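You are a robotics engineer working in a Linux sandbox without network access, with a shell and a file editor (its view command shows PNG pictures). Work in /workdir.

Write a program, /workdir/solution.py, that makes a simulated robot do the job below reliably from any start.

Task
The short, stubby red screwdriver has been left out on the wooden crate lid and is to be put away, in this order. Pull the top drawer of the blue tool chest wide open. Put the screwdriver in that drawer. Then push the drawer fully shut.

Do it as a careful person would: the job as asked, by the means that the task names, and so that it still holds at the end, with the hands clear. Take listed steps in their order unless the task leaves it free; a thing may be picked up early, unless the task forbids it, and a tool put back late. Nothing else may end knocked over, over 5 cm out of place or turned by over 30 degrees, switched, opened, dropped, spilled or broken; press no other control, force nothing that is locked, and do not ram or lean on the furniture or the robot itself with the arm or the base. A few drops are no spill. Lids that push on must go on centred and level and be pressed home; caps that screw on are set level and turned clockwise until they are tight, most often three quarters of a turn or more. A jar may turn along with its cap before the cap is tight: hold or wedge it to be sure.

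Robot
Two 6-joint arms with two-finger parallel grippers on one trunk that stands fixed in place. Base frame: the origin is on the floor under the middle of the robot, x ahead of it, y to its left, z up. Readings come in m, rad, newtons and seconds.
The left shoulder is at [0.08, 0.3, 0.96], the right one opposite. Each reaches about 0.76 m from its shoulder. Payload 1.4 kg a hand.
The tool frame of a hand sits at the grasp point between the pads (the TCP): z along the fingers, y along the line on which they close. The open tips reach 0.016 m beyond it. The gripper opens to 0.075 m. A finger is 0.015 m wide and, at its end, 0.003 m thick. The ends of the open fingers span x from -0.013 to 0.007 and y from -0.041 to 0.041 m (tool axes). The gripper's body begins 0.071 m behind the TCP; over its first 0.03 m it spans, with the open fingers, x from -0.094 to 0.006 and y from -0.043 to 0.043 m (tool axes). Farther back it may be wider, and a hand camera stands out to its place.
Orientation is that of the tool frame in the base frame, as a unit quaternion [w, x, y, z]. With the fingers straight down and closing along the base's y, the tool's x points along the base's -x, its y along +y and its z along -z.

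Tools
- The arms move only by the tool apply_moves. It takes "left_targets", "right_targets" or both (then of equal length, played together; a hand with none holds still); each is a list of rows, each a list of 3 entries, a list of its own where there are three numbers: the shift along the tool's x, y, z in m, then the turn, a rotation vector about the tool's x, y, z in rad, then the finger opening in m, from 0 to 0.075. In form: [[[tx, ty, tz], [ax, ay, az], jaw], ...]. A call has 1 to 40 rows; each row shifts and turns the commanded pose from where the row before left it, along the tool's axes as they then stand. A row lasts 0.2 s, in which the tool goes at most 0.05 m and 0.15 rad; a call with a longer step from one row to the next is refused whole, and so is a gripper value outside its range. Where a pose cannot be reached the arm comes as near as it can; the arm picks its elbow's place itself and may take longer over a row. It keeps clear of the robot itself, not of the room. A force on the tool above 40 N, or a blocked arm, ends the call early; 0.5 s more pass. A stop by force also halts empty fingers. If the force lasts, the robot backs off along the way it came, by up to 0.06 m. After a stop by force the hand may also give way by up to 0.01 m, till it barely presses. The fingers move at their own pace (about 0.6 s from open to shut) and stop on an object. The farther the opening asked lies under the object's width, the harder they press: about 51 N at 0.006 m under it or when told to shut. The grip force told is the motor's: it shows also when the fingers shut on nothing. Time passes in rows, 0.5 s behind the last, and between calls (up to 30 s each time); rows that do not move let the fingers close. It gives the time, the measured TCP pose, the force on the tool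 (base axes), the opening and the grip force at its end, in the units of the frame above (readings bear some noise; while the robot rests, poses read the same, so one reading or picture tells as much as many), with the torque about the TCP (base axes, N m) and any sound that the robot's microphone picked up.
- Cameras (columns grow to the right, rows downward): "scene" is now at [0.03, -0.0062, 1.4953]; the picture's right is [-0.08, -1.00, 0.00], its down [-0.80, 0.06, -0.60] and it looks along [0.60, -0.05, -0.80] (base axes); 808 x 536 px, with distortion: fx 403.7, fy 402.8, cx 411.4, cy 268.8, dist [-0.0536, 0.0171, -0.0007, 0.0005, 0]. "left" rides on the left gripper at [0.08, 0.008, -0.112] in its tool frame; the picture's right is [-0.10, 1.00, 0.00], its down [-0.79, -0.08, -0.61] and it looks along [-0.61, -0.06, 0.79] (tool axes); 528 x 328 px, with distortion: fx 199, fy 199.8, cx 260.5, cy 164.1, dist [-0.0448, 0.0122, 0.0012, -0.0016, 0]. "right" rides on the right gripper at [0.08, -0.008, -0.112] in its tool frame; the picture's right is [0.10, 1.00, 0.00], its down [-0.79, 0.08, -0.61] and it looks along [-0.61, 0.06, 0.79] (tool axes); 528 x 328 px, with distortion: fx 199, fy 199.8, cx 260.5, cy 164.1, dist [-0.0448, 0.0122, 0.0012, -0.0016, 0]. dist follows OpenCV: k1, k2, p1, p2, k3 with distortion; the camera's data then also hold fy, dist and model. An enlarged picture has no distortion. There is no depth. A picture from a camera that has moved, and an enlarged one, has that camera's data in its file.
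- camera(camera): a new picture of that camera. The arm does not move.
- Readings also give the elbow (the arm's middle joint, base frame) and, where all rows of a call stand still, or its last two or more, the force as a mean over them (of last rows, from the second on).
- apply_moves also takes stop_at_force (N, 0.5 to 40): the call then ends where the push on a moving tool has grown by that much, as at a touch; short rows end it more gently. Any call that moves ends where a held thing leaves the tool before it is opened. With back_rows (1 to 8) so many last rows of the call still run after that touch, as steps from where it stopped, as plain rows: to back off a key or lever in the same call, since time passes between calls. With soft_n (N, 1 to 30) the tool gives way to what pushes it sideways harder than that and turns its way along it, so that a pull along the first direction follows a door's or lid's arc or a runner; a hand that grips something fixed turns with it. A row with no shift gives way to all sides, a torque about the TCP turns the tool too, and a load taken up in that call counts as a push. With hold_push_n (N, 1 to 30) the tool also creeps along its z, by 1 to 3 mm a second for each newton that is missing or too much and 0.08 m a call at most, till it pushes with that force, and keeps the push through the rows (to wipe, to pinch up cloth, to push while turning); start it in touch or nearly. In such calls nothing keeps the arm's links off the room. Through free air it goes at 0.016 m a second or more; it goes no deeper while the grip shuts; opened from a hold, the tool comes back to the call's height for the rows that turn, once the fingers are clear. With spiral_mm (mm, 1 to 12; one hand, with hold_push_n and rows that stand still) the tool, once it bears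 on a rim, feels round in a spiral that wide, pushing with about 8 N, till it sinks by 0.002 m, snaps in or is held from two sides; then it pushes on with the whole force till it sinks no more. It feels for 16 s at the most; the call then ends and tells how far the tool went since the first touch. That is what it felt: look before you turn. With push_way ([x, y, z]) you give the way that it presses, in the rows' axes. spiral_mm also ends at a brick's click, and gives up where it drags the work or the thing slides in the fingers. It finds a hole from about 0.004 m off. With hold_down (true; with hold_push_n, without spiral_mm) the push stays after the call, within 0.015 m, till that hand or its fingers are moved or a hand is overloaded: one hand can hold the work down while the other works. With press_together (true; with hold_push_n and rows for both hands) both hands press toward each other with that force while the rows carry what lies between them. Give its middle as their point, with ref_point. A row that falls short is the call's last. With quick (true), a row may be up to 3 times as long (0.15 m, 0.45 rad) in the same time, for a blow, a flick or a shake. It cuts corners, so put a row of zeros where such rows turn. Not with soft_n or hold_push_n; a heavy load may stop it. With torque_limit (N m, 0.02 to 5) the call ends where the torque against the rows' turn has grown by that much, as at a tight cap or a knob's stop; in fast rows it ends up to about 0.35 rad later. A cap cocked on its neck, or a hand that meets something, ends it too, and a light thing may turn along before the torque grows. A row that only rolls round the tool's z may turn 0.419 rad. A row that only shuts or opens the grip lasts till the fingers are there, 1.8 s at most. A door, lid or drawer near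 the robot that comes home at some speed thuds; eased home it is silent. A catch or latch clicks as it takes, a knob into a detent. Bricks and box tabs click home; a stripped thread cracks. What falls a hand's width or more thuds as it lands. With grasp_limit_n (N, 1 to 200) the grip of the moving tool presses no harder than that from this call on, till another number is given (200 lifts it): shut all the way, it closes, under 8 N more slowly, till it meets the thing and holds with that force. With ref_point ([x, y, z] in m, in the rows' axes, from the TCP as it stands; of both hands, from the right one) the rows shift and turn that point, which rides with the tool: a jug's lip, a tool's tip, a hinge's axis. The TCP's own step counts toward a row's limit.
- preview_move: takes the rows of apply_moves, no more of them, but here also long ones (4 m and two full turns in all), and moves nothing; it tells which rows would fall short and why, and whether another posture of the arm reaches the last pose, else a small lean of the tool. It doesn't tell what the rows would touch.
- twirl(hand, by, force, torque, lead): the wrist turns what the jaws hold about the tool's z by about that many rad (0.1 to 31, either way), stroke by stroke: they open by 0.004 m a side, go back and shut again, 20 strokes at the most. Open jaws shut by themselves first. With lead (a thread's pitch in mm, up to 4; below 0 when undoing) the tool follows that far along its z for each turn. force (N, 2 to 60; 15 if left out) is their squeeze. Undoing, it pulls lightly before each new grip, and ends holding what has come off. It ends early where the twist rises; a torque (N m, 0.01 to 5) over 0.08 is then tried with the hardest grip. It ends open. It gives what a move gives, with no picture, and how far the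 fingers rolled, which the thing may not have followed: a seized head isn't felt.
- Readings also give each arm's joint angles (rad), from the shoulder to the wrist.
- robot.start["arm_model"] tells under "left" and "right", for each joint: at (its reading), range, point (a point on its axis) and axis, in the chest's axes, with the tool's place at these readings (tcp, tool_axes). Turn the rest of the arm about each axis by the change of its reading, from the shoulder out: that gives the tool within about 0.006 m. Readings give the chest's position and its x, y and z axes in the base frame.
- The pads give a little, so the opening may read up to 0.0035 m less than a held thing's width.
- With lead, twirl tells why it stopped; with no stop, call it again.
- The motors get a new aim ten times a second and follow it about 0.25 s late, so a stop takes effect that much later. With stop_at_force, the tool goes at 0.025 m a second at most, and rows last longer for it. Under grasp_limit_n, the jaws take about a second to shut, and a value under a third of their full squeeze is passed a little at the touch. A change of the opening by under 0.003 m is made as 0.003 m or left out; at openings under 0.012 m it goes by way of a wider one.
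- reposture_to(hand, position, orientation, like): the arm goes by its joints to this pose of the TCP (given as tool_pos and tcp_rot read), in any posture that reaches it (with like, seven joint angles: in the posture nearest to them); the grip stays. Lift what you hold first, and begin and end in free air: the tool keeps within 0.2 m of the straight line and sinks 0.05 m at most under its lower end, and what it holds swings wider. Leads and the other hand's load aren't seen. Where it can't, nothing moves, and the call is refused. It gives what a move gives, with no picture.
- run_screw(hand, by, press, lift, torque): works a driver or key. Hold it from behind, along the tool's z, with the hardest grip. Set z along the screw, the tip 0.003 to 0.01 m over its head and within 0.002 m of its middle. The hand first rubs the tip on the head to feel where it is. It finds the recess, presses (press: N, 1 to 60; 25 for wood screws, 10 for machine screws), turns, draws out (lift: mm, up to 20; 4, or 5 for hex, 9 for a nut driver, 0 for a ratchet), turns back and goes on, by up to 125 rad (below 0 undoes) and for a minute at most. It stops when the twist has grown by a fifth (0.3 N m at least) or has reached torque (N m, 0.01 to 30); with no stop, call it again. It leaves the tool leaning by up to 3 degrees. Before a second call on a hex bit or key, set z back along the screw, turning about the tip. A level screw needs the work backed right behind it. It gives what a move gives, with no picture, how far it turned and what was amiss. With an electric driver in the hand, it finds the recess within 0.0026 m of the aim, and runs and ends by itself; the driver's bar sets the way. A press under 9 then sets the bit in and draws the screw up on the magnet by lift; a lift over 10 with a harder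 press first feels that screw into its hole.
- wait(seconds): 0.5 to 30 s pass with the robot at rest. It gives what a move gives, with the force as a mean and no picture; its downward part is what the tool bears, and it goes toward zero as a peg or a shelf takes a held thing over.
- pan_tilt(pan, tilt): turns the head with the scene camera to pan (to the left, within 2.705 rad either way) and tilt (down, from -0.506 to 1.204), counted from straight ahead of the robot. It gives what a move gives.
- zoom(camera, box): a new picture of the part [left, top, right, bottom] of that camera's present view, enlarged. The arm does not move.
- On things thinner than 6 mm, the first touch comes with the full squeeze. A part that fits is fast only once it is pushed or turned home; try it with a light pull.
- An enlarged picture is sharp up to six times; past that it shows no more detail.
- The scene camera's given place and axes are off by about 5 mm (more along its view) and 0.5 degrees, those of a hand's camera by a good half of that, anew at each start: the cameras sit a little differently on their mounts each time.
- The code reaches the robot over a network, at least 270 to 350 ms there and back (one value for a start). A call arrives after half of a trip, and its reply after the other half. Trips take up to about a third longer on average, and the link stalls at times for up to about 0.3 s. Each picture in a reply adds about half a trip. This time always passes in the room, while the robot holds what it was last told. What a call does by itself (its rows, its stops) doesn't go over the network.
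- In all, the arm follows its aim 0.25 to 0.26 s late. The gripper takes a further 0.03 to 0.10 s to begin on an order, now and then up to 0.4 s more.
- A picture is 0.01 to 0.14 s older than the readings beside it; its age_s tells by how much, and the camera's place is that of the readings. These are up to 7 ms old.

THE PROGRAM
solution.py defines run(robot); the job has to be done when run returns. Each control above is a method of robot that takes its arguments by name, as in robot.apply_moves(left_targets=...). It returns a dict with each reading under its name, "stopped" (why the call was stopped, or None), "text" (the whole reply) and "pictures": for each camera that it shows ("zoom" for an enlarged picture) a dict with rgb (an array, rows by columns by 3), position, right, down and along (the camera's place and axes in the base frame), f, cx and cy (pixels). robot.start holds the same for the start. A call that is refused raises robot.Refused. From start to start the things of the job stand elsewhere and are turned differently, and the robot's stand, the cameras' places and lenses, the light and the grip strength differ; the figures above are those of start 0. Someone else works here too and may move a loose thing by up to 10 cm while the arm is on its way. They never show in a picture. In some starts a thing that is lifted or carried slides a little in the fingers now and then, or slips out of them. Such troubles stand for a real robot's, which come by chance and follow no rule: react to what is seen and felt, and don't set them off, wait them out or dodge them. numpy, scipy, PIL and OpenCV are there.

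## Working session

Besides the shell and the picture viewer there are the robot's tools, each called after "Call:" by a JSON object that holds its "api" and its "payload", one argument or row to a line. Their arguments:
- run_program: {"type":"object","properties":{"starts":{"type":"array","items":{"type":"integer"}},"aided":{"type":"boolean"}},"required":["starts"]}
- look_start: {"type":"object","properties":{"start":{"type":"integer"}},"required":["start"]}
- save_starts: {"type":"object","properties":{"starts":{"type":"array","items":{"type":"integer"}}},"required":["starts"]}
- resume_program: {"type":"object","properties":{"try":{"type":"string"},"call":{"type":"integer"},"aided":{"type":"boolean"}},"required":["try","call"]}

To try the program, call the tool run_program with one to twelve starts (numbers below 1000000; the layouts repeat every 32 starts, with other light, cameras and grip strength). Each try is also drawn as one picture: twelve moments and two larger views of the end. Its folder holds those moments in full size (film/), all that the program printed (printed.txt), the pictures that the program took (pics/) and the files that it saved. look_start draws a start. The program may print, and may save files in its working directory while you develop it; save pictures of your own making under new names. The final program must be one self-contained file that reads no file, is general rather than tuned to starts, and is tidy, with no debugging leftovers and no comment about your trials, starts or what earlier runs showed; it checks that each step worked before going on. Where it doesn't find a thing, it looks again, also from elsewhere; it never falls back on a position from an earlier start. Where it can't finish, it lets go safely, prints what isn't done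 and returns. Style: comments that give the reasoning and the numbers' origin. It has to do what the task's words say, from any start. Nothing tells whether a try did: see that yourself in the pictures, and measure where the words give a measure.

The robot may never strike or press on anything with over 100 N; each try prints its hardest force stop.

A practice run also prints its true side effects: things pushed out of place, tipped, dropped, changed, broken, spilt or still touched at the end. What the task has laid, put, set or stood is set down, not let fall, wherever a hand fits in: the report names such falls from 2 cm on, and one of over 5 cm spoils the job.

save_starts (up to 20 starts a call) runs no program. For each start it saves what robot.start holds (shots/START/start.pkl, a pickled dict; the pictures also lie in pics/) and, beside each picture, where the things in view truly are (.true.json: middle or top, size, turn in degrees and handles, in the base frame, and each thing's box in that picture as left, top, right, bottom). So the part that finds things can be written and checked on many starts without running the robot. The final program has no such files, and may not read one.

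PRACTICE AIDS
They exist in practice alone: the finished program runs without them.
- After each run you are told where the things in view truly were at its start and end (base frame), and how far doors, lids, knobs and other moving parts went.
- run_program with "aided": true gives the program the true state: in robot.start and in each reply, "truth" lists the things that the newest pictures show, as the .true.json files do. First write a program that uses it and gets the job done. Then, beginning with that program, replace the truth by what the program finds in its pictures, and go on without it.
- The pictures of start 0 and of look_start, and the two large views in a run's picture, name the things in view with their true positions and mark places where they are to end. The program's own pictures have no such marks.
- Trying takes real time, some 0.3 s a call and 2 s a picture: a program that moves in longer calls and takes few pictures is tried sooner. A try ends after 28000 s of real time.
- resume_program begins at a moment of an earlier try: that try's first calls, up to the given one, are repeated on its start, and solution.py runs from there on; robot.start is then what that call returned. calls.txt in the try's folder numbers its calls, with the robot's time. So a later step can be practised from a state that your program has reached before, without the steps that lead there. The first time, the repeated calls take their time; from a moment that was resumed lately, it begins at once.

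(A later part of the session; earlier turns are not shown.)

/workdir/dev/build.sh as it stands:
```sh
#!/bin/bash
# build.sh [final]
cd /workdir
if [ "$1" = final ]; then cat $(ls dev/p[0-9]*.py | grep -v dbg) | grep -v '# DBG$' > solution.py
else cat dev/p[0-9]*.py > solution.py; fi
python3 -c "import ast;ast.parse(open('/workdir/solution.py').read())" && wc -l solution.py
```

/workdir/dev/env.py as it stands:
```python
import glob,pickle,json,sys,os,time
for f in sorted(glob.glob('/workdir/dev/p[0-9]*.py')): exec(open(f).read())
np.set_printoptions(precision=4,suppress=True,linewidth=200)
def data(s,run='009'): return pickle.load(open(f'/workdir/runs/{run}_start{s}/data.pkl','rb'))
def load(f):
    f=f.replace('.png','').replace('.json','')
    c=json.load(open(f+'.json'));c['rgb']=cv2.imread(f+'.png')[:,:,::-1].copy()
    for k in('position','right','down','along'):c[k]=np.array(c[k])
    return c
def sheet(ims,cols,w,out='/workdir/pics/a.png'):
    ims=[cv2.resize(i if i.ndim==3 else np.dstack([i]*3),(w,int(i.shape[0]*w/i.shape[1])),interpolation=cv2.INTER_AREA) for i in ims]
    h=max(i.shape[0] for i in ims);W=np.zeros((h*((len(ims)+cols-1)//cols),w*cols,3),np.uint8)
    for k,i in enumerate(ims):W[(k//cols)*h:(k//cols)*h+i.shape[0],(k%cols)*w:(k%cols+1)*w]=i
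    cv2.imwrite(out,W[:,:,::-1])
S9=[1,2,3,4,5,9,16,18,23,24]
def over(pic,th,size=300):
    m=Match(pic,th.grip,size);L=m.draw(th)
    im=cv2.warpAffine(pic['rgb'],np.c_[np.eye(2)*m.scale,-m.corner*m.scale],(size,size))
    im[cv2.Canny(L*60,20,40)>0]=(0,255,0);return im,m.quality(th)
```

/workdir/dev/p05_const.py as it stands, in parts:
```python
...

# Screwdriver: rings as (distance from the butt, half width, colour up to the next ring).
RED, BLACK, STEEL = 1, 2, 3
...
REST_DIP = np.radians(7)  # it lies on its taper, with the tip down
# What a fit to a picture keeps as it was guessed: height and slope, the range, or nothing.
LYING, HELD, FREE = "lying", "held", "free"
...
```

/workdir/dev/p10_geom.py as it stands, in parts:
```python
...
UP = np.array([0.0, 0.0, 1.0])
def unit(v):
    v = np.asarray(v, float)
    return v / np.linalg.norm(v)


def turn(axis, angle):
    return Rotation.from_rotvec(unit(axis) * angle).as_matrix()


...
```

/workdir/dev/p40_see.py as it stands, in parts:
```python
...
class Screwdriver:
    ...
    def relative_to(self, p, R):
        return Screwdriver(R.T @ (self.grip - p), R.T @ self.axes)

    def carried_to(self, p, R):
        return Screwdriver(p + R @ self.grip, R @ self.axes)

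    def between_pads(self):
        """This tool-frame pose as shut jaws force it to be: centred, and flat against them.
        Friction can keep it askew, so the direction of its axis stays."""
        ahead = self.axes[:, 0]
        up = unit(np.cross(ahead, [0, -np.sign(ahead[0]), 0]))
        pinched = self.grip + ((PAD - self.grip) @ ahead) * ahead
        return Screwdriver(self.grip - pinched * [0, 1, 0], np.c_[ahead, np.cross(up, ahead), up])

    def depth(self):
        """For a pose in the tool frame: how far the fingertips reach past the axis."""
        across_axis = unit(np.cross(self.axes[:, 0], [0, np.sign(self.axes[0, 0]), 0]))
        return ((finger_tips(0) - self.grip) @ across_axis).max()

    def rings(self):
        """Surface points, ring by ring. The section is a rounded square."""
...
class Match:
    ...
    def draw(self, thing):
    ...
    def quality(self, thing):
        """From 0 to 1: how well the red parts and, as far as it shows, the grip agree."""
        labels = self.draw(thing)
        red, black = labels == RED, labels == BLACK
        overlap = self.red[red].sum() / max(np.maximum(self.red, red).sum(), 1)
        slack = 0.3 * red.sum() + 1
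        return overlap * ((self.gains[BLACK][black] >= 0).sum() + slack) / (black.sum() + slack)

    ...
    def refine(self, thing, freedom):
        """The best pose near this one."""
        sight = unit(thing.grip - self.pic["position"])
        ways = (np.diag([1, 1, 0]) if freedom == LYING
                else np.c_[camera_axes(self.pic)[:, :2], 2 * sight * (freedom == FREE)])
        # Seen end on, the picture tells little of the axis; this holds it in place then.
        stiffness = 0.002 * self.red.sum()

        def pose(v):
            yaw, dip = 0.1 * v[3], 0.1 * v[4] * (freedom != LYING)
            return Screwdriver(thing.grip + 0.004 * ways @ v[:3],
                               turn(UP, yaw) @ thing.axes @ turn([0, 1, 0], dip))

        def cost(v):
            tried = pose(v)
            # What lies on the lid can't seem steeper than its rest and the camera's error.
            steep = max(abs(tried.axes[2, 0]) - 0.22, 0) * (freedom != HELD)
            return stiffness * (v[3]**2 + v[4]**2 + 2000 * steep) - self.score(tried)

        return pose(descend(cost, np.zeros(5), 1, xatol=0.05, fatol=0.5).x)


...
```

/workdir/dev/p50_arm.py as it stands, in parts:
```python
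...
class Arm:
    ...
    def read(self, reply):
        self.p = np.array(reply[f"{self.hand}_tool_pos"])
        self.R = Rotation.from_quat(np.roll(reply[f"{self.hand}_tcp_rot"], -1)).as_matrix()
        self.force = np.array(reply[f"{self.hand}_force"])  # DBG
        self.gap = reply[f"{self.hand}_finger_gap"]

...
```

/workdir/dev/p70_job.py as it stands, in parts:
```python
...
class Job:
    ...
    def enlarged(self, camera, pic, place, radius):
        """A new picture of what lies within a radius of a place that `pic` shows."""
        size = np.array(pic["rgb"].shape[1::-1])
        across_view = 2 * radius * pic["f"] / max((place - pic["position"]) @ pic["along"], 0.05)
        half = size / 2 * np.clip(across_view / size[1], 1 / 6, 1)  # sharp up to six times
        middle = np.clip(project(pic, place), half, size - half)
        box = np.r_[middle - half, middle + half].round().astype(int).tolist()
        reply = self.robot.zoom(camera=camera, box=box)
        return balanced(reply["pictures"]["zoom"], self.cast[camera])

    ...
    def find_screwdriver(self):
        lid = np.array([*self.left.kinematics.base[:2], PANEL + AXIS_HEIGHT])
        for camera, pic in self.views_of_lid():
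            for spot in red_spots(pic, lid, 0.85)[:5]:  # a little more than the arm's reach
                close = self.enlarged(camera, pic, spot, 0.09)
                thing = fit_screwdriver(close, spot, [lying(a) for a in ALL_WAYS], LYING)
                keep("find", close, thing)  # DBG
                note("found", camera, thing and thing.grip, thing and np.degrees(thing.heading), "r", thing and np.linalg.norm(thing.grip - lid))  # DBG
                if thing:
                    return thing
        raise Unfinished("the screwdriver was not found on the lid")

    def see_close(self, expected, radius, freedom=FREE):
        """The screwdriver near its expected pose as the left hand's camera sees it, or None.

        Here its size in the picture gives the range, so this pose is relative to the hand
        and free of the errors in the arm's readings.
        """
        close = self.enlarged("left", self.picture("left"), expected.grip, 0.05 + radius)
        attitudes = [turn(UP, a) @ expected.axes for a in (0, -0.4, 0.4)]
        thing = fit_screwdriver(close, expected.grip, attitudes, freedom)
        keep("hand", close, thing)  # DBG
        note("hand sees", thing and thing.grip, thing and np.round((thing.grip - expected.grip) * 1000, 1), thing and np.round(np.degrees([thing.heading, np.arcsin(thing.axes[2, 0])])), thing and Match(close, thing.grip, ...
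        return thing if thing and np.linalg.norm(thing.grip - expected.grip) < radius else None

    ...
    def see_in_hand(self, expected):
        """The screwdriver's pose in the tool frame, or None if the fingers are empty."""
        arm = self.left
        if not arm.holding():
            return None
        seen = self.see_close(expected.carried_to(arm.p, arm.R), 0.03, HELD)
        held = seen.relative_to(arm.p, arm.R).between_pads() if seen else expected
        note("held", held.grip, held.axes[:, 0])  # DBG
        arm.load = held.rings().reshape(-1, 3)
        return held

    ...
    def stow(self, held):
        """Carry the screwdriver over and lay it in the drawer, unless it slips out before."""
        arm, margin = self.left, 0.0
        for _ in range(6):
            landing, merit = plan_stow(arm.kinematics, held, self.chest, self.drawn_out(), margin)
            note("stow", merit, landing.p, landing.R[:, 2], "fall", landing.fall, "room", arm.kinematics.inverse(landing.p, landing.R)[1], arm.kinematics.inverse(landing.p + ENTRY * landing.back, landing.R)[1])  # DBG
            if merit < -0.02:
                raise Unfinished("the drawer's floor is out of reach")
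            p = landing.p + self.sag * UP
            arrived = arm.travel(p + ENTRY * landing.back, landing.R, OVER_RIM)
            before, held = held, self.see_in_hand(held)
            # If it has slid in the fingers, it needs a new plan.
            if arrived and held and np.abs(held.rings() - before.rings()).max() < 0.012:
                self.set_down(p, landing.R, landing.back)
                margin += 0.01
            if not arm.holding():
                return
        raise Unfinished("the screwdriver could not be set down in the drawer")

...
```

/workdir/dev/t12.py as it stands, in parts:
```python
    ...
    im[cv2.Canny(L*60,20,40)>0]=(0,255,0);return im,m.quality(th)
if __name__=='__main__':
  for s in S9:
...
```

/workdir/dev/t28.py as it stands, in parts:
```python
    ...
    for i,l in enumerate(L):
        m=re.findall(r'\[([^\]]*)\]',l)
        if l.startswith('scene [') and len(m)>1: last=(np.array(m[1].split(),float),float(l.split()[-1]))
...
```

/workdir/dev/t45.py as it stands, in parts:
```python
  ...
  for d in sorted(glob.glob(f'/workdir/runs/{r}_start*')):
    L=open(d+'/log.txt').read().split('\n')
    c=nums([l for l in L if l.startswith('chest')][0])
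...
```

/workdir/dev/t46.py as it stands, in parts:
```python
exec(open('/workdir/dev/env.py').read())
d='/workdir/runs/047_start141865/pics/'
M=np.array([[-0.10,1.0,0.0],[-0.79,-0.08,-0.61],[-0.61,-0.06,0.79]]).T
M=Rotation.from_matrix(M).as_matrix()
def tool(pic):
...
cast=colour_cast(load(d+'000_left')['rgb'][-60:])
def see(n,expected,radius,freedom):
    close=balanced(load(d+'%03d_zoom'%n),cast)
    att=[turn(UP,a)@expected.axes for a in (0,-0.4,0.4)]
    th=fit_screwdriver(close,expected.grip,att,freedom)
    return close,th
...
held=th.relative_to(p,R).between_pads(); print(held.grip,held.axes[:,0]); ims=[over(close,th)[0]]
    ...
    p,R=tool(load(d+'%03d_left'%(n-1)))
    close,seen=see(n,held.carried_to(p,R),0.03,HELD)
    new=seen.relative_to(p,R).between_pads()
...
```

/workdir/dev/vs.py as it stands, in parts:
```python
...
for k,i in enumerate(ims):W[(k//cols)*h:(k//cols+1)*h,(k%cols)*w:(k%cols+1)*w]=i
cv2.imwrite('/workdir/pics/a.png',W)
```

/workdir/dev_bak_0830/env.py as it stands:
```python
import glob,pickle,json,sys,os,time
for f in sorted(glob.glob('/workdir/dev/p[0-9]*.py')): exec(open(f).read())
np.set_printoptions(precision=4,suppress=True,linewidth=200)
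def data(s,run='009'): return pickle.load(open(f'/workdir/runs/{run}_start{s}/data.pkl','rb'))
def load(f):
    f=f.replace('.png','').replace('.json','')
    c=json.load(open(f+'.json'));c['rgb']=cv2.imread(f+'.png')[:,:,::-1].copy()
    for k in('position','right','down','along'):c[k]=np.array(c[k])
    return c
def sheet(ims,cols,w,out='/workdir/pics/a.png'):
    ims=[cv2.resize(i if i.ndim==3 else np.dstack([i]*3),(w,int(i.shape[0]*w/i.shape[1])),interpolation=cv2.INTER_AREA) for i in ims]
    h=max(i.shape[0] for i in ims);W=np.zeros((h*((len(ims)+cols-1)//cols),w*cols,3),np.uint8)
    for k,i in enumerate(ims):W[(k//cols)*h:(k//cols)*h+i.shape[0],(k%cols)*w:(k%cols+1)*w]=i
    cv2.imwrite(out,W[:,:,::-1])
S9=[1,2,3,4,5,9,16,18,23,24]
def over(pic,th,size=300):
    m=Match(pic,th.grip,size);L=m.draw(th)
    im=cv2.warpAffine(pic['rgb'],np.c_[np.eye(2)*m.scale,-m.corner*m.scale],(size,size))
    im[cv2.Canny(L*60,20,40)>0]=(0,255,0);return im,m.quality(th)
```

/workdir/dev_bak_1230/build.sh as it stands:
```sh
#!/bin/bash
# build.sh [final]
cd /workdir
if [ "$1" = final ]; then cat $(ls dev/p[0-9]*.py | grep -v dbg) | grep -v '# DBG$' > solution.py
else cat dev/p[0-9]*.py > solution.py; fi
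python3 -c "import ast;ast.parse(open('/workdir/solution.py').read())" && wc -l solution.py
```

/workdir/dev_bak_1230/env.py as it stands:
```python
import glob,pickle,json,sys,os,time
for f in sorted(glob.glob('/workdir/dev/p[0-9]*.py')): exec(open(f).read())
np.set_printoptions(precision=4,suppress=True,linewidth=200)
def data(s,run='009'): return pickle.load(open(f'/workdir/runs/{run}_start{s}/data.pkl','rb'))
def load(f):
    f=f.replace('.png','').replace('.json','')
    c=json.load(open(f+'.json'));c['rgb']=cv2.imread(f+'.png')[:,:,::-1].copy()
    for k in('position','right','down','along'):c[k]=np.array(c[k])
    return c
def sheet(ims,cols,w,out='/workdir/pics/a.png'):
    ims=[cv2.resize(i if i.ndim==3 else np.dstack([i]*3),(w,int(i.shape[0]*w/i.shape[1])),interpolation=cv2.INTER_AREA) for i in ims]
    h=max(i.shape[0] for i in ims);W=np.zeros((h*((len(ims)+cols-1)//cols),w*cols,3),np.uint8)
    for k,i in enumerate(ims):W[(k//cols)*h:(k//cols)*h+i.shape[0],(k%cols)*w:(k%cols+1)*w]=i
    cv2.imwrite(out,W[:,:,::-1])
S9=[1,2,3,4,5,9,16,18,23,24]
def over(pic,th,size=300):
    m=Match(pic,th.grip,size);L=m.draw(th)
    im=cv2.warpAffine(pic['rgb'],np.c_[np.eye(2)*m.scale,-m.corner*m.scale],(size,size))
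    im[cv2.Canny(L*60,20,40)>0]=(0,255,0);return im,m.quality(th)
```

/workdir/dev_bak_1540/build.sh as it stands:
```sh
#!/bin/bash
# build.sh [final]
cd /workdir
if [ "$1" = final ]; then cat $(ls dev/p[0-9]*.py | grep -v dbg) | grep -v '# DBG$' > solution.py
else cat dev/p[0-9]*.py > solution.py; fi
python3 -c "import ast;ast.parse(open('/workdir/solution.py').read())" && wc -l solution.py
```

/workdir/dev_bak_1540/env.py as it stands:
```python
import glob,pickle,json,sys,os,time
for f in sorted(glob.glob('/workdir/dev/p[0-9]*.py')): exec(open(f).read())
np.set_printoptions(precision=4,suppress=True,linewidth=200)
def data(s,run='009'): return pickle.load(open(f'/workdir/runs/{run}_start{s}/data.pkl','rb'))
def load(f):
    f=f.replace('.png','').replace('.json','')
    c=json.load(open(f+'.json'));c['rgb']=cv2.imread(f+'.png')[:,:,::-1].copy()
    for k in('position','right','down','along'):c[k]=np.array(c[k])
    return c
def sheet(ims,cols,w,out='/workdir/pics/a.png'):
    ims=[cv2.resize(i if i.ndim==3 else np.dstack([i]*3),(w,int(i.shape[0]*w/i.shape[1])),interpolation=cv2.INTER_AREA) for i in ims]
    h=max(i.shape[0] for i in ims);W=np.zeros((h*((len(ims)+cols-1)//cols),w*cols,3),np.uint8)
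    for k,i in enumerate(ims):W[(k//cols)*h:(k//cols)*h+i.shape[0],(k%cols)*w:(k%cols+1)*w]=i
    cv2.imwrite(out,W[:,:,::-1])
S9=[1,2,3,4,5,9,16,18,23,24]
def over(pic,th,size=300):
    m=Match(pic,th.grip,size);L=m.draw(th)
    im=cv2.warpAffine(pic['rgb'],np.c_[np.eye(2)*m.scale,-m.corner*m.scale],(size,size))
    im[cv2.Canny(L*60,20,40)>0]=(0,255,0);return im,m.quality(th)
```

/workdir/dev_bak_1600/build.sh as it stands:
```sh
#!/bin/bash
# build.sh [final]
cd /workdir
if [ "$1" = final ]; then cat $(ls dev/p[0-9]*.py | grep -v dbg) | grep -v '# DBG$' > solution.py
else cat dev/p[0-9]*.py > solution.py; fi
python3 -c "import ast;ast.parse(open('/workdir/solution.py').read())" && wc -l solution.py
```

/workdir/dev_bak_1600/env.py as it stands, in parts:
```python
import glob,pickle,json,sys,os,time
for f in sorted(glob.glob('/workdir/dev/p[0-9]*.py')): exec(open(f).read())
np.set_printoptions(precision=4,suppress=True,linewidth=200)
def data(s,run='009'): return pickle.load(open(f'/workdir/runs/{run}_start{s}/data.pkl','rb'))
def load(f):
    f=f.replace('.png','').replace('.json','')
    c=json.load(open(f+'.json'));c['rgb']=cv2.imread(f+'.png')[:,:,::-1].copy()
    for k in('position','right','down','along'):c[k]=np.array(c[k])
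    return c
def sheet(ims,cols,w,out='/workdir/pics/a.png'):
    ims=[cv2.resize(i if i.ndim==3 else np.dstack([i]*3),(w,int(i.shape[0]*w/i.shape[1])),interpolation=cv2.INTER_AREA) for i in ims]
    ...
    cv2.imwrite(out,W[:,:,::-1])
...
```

```bash
cd /workdir; python3 - <<'E'
def sub(f,a,b):
    s=open(f).read(); assert s.count(a)==1,(f,a); open(f,'w').write(s.replace(a,b))
sub('dev/p05_const.py','# What a fit to a picture keeps as it was guessed: height and slope, the range, or nothing.',
    '# What a fit to a picture keeps as guessed: height and slope, range and heading, or nothing.')
sub('dev/p40_see.py','''    def between_pads(self):
        """This tool-frame pose as shut jaws force it to be: centred, and flat against them.
        Friction can keep it askew, so the direction of its axis stays."""
        ahead = self.axes[:, 0]
''','''    def between_pads(self, askew=1.0):
        """This tool-frame pose as shut jaws force it to be: centred, and flat against them.
        Friction can keep it from turning square, and leave it this share of its skew."""
        ahead = unit(self.axes[:, 0] * [1, askew, 1])
''')
sub('dev/p40_see.py','yaw, dip = 0.1 * v[3], 0.1 * v[4] * (freedom != LYING)','yaw, dip = 0.1 * v[3] * (freedom != HELD), 0.1 * v[4] * (freedom != LYING)')
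sub('dev/p70_job.py','def see_close(self, expected, radius, freedom=FREE):','def see_close(self, expected, radius, freedom=FREE, attitudes=None):')
sub('dev/p70_job.py','attitudes = [turn(UP, a) @ expected.axes for a in (0, -0.4, 0.4)]','attitudes = attitudes or [turn(UP, a) @ expected.axes for a in (0, -0.4, 0.4)]')
sub('dev/p70_job.py','''        seen = self.see_close(expected.carried_to(arm.p, arm.R), 0.03, HELD)
''','''        # The jaws can straighten it but not turn it more askew. A freer fit would stray, as
        # the black grip is hard to tell from the fingers and from the drawer's liner.
        attitudes = [arm.R @ expected.between_pads(askew).axes for askew in (1, 0.5, 0)]
        seen = self.see_close(expected.carried_to(arm.p, arm.R), 0.03, HELD, attitudes)
''')
sub('dev/p70_job.py','''        for _ in range(6):
            landing, merit''','''        for attempt in range(1, 7):
            landing, merit''')
sub('dev/p70_job.py','''            # If it has slid in the fingers, it needs a new plan.
            if arrived and held and np.abs(held.rings() - before.rings()).max() < 0.012:
''','''            # If it has slid in the fingers, it needs a new plan. More is let pass each time,
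            # as the fits scatter too and the floor is felt for anyway.
            if arrived and held and np.abs(held.rings() - before.rings()).max() < 0.012 * attempt:
''')
E
cat > dev/t47.py <<'E'
import glob,pickle,re,sys,numpy as np,cv2
from multiprocessing import Pool
def ns(d):
    n={}
    for f in sorted(glob.glob(d+'/p[0-9]*.py')): exec(open(f).read(),n)
    return n
O,N=ns('/workdir/dev_bak_1600'),ns('/workdir/dev')
def over(n,pic,th,size=260):
    m=n['Match'](pic,th.grip,size);L=m.draw(th)
    im=cv2.warpAffine(pic['rgb'],np.c_[np.eye(2)*m.scale,-m.corner*m.scale],(size,size))
    im[cv2.Canny(L*60,20,40)>0]=(0,255,0);return im,m.quality(th)
M=N['Rotation'].from_matrix(np.array([[-0.10,1.0,0.0],[-0.79,-0.08,-0.61],[-0.61,-0.06,0.79]]).T).as_matrix()
import json
def load(f):
    f=f.replace('.png','').replace('.json','')
    c=json.load(open(f+'.json'));c['rgb']=cv2.imread(f+'.png')[:,:,::-1].copy()
    for k in('position','right','down','along'):c[k]=np.array(c[k])
    return c
def tool(pic):
    R=N['camera_axes'](pic)@M.T
    return pic['position']-R@[0.08,0.008,-0.112],R
def vec(l): return [np.array(x.split(),float) for x in re.findall(r'\[([^\]]*)\]',l)]
def job(d):
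    try: L=open(d+'/log.txt').read().splitlines()
    except: return []
    lefts=[load(f) for f in sorted(glob.glob(d+'/pics/*_left.json'))]
    out=[];prev=None;stow=False
    for i,l in enumerate(L):
        if l.startswith('grasp'): prev=None;stow=False
        if l.startswith('stow'): stow=True
        if l.startswith('held') and len(vec(l))==2:
            g,a=vec(l)
            if prev is not None and stow:
                try: pic=pickle.load(open(d+'/v%03d_hand.pkl'%(i-1),'rb'))
                except: continue
                left=min(lefts,key=lambda q:np.linalg.norm(q['position']-pic['position']))
                p,R=tool(left); res=[]
                for n in (O,N):
                    e=n['Screwdriver'](prev[0],np.c_[n['unit'](prev[1]),np.zeros(3),np.zeros(3)]).between_pads()
                    w=e.carried_to(p,R)
                    att=[n['turn'](n['UP'],x)@w.axes for x in (0,-0.4,0.4)] if n is O else [R@e.between_pads(s).axes for s in (1,.5,0)]
                    th=n['fit_screwdriver'](pic,w.grip,att,'held')
                    if th is None: res.append((None,-1,over(n,pic,w)[0],0)); continue
                    h=th.relative_to(p,R).between_pads()
                    res.append((h.rings(),1000*np.abs(h.rings()-e.rings()).max(),*over(n,pic,th)))
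                out.append((d[5:],i,res))
            prev=g,a
    return out
if __name__=='__main__':
    ds=[d for a in sys.argv[1:] for d in sorted(glob.glob('runs/%s_*'%a))]
    with Pool(6) as P: R=sum(P.map(job,ds),[])
    rows=[]
    for d,i,(o,n) in R:
        diff=-1 if o[0] is None or n[0] is None else 1000*np.abs(o[0]-n[0]).max()
        rows.append((max(o[1],n[1],99*(diff<0)),d,i,o,n,diff))
    rows.sort(key=lambda r:-r[0])
    print(len(rows),'median change old %.1f new %.1f'%(np.median([r[3][1] for r in rows]),np.median([r[4][1] for r in rows])), '>12:',sum(r[3][1]>12 for r in rows),sum(r[4][1]>12 for r in rows))
    for r in rows[:18]: print(r[1],r[2],'old %.1f q%.2f new %.1f q%.2f diff %.1f'%(r[3][1],r[3][3],r[4][1],r[4][3],r[5]))
    ims=[x for r in rows[:12] for x in (r[3][2],r[4][2])]
    W=np.zeros((260*4,260*6,3),np.uint8)
    for k,i in enumerate(ims): W[k//6*260:k//6*260+260,k%6*260:k%6*260+260]=i
    cv2.imwrite('/workdir/pics/a.png',W[:,:,::-1])
E
nproc; time python3 dev/t47.py 01[5-9] 02? 03[0-2]
```

```text
2
93 median change old 2.5 new 2.3 >12: 9 2
019_start48 63 old -1.0 q0.00 new -1.0 q0.00 diff -1.0
020_start80 62 old -1.0 q0.00 new -1.0 q0.00 diff -1.0
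021_start145 61 old -1.0 q0.00 new -1.0 q0.00 diff -1.0
022_start141 169 old -1.0 q0.00 new -1.0 q0.00 diff -1.0
028_start272 74 old -1.0 q0.00 new -1.0 q0.00 diff -1.0
021_start129 90 old 23.6 q0.88 new 19.9 q0.88 diff 11.1
019_start41 64 old 22.6 q0.59 new 3.8 q0.61 diff 22.3
021_start129 94 old 22.0 q0.87 new 1.4 q0.90 diff 22.0
024_start301 80 old 16.1 q0.88 new 10.3 q0.87 diff 5.7
021_start129 98 old 3.9 q0.89 new 15.2 q0.89 diff 11.3
024_start269 77 old 13.9 q0.86 new 10.5 q0.86 diff 3.4
023_start205 104 old 13.0 q0.90 new 3.4 q0.90 diff 9.6
019_start44 62 old 12.2 q0.84 new 10.5 q0.84 diff 1.7
032_start284 66 old 12.2 q0.84 new 9.8 q0.82 diff 4.2
032_start286 69 old 12.1 q0.74 new 11.5 q0.74 diff 5.4
019_start58 56 old 11.7 q0.77 new 11.3 q0.77 diff 2.4
028_start277 70 old 11.6 q0.85 new 1.8 q0.89 diff 9.7
020_start76 62 old 2.5 q0.91 new 11.2 q0.90 diff 8.7
real	0m22.433s
user	0m42.641s
sys	0m0.806s
```

View /workdir/pics/a.png

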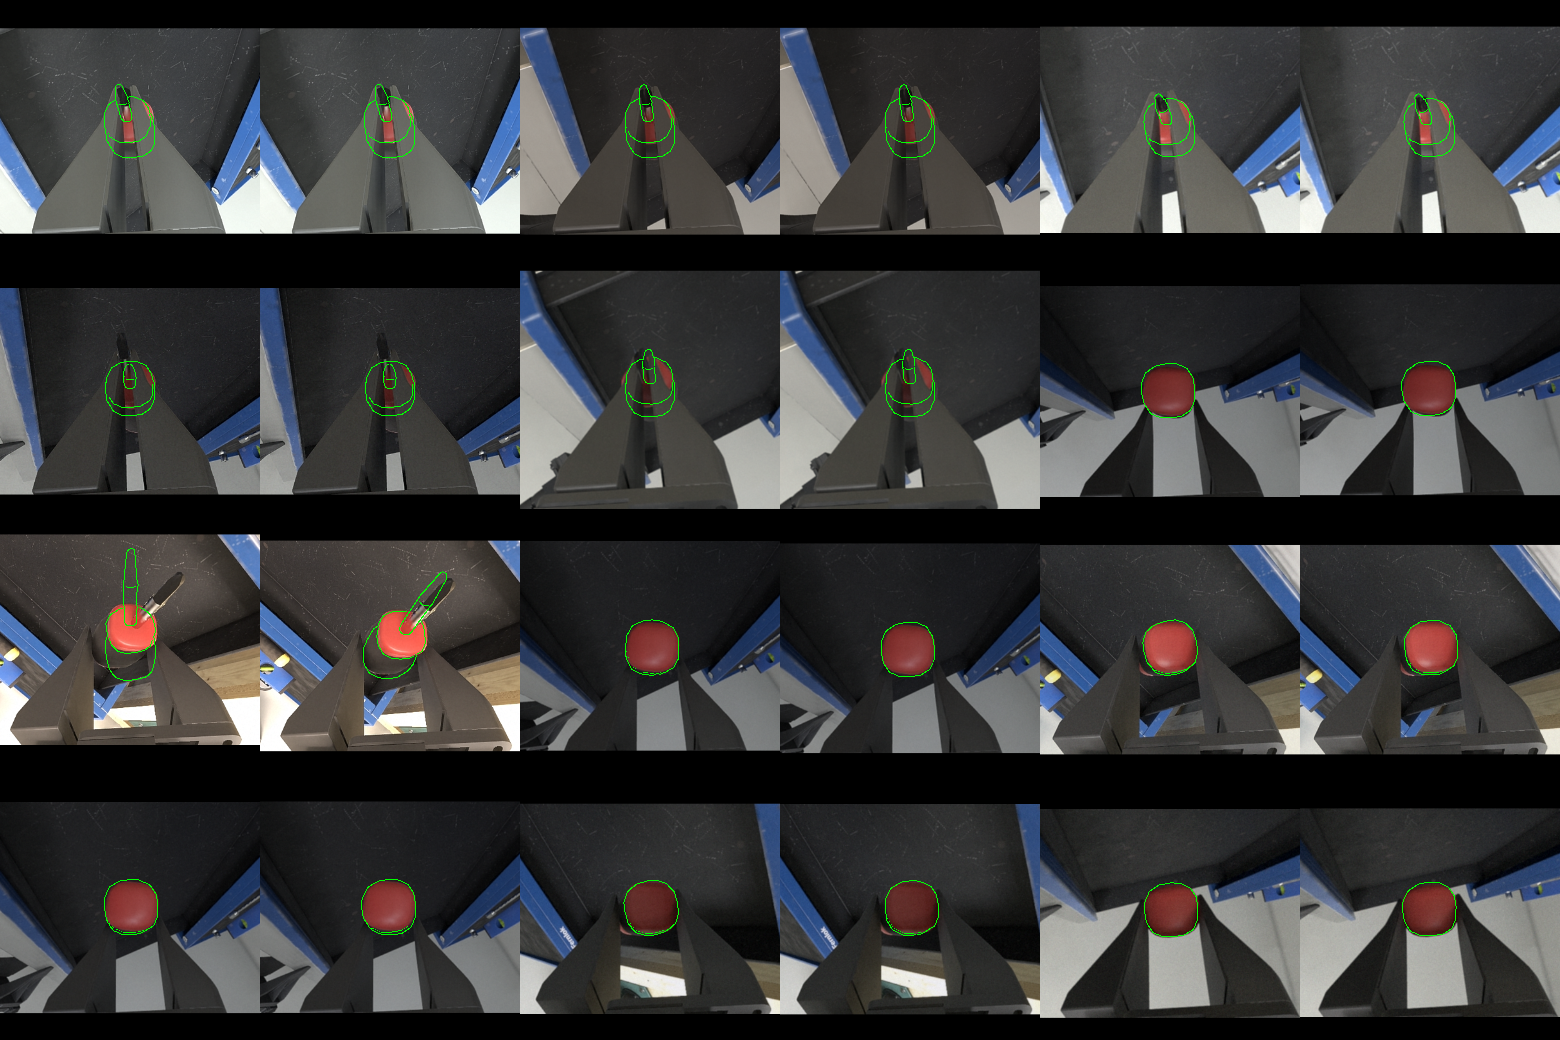

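```bash
cd /workdir; python3 - <<'E'
s=open('/workdir/dev/t46.py').read()
s=s.replace("def see(n,expected,radius,freedom):","def see(n,expected,radius,freedom,att=None):").replace("att=[turn","att=att or [turn").replace("0.03,HELD)","0.03,HELD,[R@held.between_pads(k).axes for k in (1,.5,0)])")
open('/workdir/dev/t46.py','w').write(s)
E
python3 dev/t46.py
cat > dev/t48.py <<'E'
exec(open('/workdir/dev/t47.py').read().split("def job")[0])
def job(d):
    try: L=open(d+'/log.txt').read().splitlines()
    except: return []
    lefts=[load(f) for f in sorted(glob.glob(d+'/pics/*_left.json'))]
    def pose(i):
        pic=pickle.load(open(d+'/v%03d_hand.pkl'%i,'rb'))
        return pic,tool(min(lefts,key=lambda q:np.linalg.norm(q['position']-pic['position'])))
    out=[];e=None
    for i,l in enumerate(L):
        if l.startswith('hand sees') and len(vec(l))==3: sees=i,vec(l)
        if l.startswith('    l t'): at=vec(l)[0]
        if l.startswith('shut on'):
            g,_,(h,pit)=sees[1];_,(p,R)=pose(sees[0])
            e=g,N['turn'](N['UP'],np.radians(h))@N['turn']([0,1,0],-np.radians(pit)),at,R
        if l.startswith('held') and e:
            pic,(p,R)=pose(i-1);res=[]
            for n in (O,N):
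                x=n['Screwdriver'](*e[:2]).relative_to(*e[2:]).between_pads();w=x.carried_to(p,R)
                att=[n['turn'](n['UP'],a)@w.axes for a in (0,-0.4,0.4)] if n is O else [R@x.between_pads(s).axes for s in (1,.5,0)]
                th=n['fit_screwdriver'](pic,w.grip,att,'held')
                hh=th.relative_to(p,R).between_pads() if th else x
                res.append((1000*hh.depth(),th and over(n,pic,th)[1] or 0,hh.rings()))
            out.append((d[5:],res));e=None
    return out
if __name__=='__main__':
    ds=[d for a in sys.argv[1:] for d in sorted(glob.glob('runs/%s_*'%a))]
    with Pool(2) as P: R=sum(P.map(job,ds),[])
    R.sort(key=lambda r:min(r[1][0][0],r[1][1][0]))
    f=lambda r:print(r[0],'depth old %.1f q%.2f new %.1f q%.2f diff %.1f'%(*r[1][0][:2],*r[1][1][:2],1000*abs(r[1][0][2]-r[1][1][2]).max()))
    print(len(R));[f(r) for r in R[:10]];print()
    R.sort(key=lambda r:r[1][1][1]-r[1][0][1]);[f(r) for r in R[:6]]
E
python3 dev/t48.py 019 02? 03[0-2]
```

```text
[0.6531 0.4852 0.8165] 137.802895606947
[0.669  0.4878 0.8149] 136.88111973735693
[0.6686 0.4913 0.8154] 137.19792603549848
[-0.0025  0.0006  0.0029] [ 0.7426  0.2466 -0.6227]
94 [-0.003   0.0007  0.0026] [ 0.7196  0.2464 -0.6492] change 2.3 q 0.63
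98 [-0.0022  0.0005  0.0032] [ 0.7355  0.2464 -0.6311] change 2.1 q 0.73
103 [-0.0022  0.0006  0.003 ] [ 0.746   0.2463 -0.6187] change 0.8 q 0.70
108 [-0.0028  0.0002  0.0023] [ 0.7724  0.1261 -0.6225] change 9.2 q 0.66
113 [-0.0027  0.0001  0.0024] [ 0.7759  0.0635 -0.6277] change 4.7 q 0.70
116 [-0.0032  0.0001  0.0021] [ 0.7904  0.0318 -0.6118] change 2.4 q 0.70
121 [-0.0029  0.0001  0.0025] [ 0.778   0.0317 -0.6275] change 0.8 q 0.65multiprocessing.pool.RemoteTraceback: 
"""
Traceback (most recent call last):
  File "/workdir/dev/t48.py", line 14, in job
    g,_,(h,pit)=sees[1];_,(p,R)=pose(sees[0])
                                ~~~~^^^^^^^^^
  File "/workdir/dev/t48.py", line 7, in pose
    pic=pickle.load(open(d+'/v%03d_hand.pkl'%i,'rb'))
                    ~~~~^^^^^^^^^^^^^^^^^^^^^^^^^^^^
FileNotFoundError: [Errno 2] No such file or directory: 'runs/023_start141/v063_hand.pkl'
"""

The above exception was the direct cause of the following exception:

Traceback (most recent call last):
  File "/workdir/dev/t48.py", line 28, in <module>
    with Pool(2) as P: R=sum(P.map(job,ds),[])
                             ~~~~~^^^^^^^^
FileNotFoundError: [Errno 2] No such file or directory: 'runs/023_start141/v063_hand.pkl'
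```

View /workdir/pics/a.png

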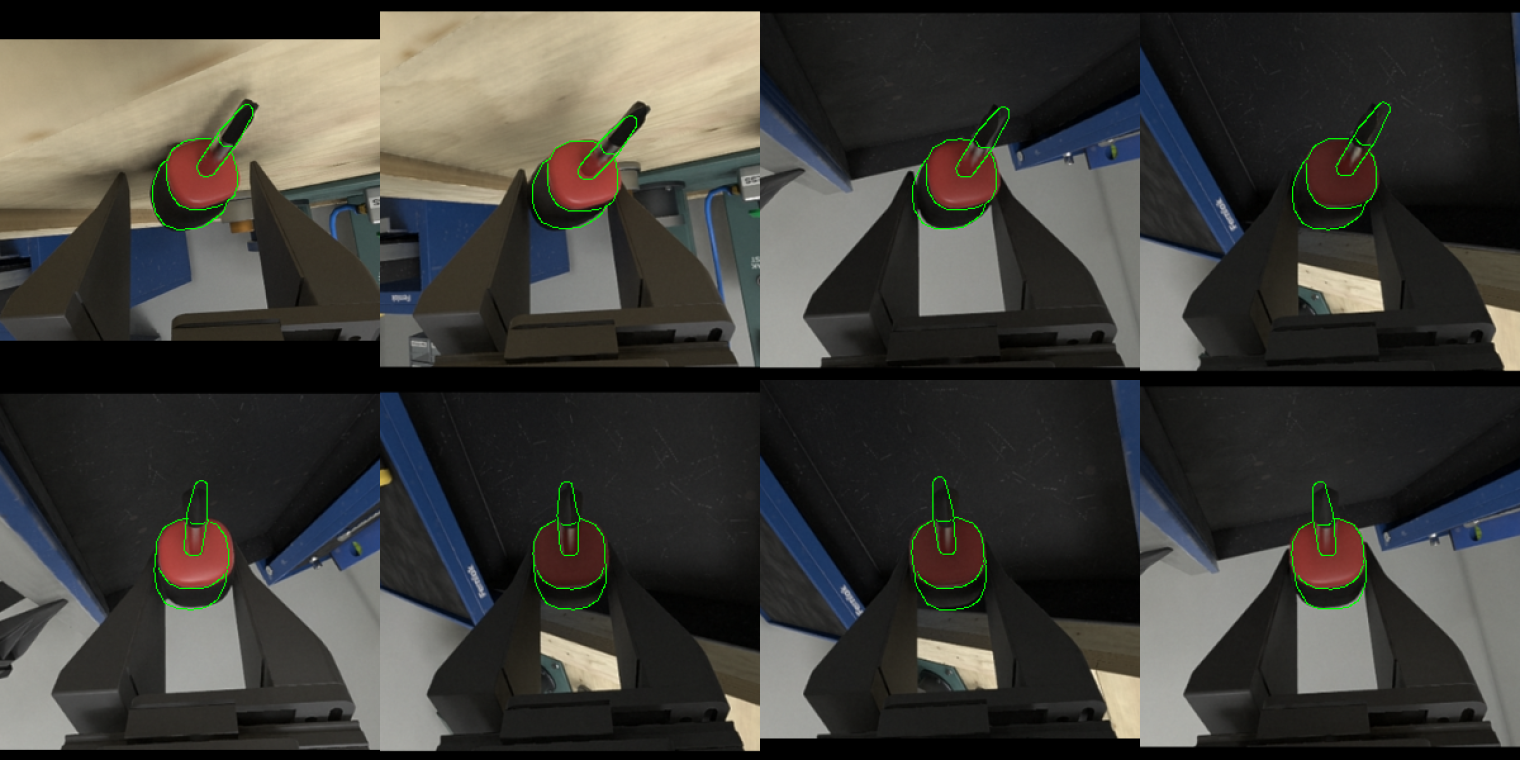

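```bash
cd /workdir; sed -i 's/^def job(d):/def job(d):\n    try: return job0(d)\n    except FileNotFoundError: return []\ndef job0(d):/' dev/t48.py; python3 - <<'E'
s=open('/workdir/dev/t48.py').read()
print(s[:300])
E
python3 dev/t48.py 019 02? 03[0-2]
```

```text
exec(open('/workdir/dev/t47.py').read().split("def job")[0])
def job(d):
    try: return job0(d)
    except FileNotFoundError: return []
def job0(d):
    try: L=open(d+'/log.txt').read().splitlines()
    except: return []
    lefts=[load(f) for f in sorted(glob.glob(d+'/pics/*_left.json'))]
    def 
87
023_start205 depth old -21.9 q0.79 new -21.6 q0.71 diff 14.1
025_start264 depth old -6.1 q0.65 new -6.6 q0.65 diff 1.1
023_start137 depth old -0.8 q0.73 new -0.9 q0.73 diff 1.5
021_start129 depth old 0.8 q0.86 new 0.8 q0.86 diff 1.2
025_start260 depth old 1.7 q0.81 new 1.7 q0.80 diff 0.1
020_start68 depth old 1.8 q0.74 new 1.9 q0.73 diff 1.4
025_start265 depth old 1.9 q0.71 new 1.8 q0.70 diff 4.5
020_start64 depth old 2.1 q0.79 new 2.1 q0.80 diff 0.8
019_start38 depth old 2.3 q0.72 new 2.3 q0.67 diff 6.7
019_start36 depth old 2.3 q0.80 new 2.6 q0.80 diff 0.6

021_start135 depth old 14.1 q0.66 new 13.8 q0.49 diff 10.7
032_start286 depth old 10.9 q0.79 new 10.9 q0.66 diff 5.7
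021_start133 depth old 10.1 q0.76 new 10.0 q0.63 diff 5.2
028_start273 depth old 12.2 q0.78 new 12.5 q0.70 diff 3.5
023_start205 depth old -21.9 q0.79 new -21.6 q0.71 diff 14.1
032_start279 depth old 13.3 q0.78 new 16.2 q0.70 diff 10.4
```

```bash
cd /workdir; dev/build.sh final; awk 'length>100{print FILENAME": "FNR}' solution.py; diff solution_final_1600.py solution.py; cp solution.py solution_final_1905.py; cp -r dev dev_bak_1905
```

```text
1226 solution.py
49c49
< # What a fit to a picture keeps as it was guessed: height and slope, the range, or nothing.
---
> # What a fit to a picture keeps as guessed: height and slope, range and heading, or nothing.
401c401
<     def between_pads(self):
---
>     def between_pads(self, askew=1.0):
403,404c403,404
<         Friction can keep it askew, so the direction of its axis stays."""
<         ahead = self.axes[:, 0]
---
>         Friction can keep it from turning square, and leave it this share of its skew."""
>         ahead = unit(self.axes[:, 0] * [1, askew, 1])
501c501
<             yaw, dip = 0.1 * v[3], 0.1 * v[4] * (freedom != LYING)
---
>             yaw, dip = 0.1 * v[3] * (freedom != HELD), 0.1 * v[4] * (freedom != LYING)
908c908
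<     def see_close(self, expected, radius, freedom=FREE):
---
>     def see_close(self, expected, radius, freedom=FREE, attitudes=None):
915c915
<         attitudes = [turn(UP, a) @ expected.axes for a in (0, -0.4, 0.4)]
---
>         attitudes = attitudes or [turn(UP, a) @ expected.axes for a in (0, -0.4, 0.4)]
1126c1126,1129
<         seen = self.see_close(expected.carried_to(arm.p, arm.R), 0.03, HELD)
---
>         # The jaws can straighten it but not turn it more askew. A freer fit would stray, as
>         # the black grip is hard to tell from the fingers and from the drawer's liner.
>         attitudes = [arm.R @ expected.between_pads(askew).axes for askew in (1, 0.5, 0)]
>         seen = self.see_close(expected.carried_to(arm.p, arm.R), 0.03, HELD, attitudes)
1150c1153
<         for _ in range(6):
---
>         for attempt in range(1, 7):
1157,1158c1160,1162
<             # If it has slid in the fingers, it needs a new plan.
<             if arrived and held and np.abs(held.rings() - before.rings()).max() < 0.012:
---
>             # If it has slid in the fingers, it needs a new plan. More is let pass each time,
>             # as the fits scatter too and the floor is felt for anyway.
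>             if arrived and held and np.abs(held.rings() - before.rings()).max() < 0.012 * attempt:
```

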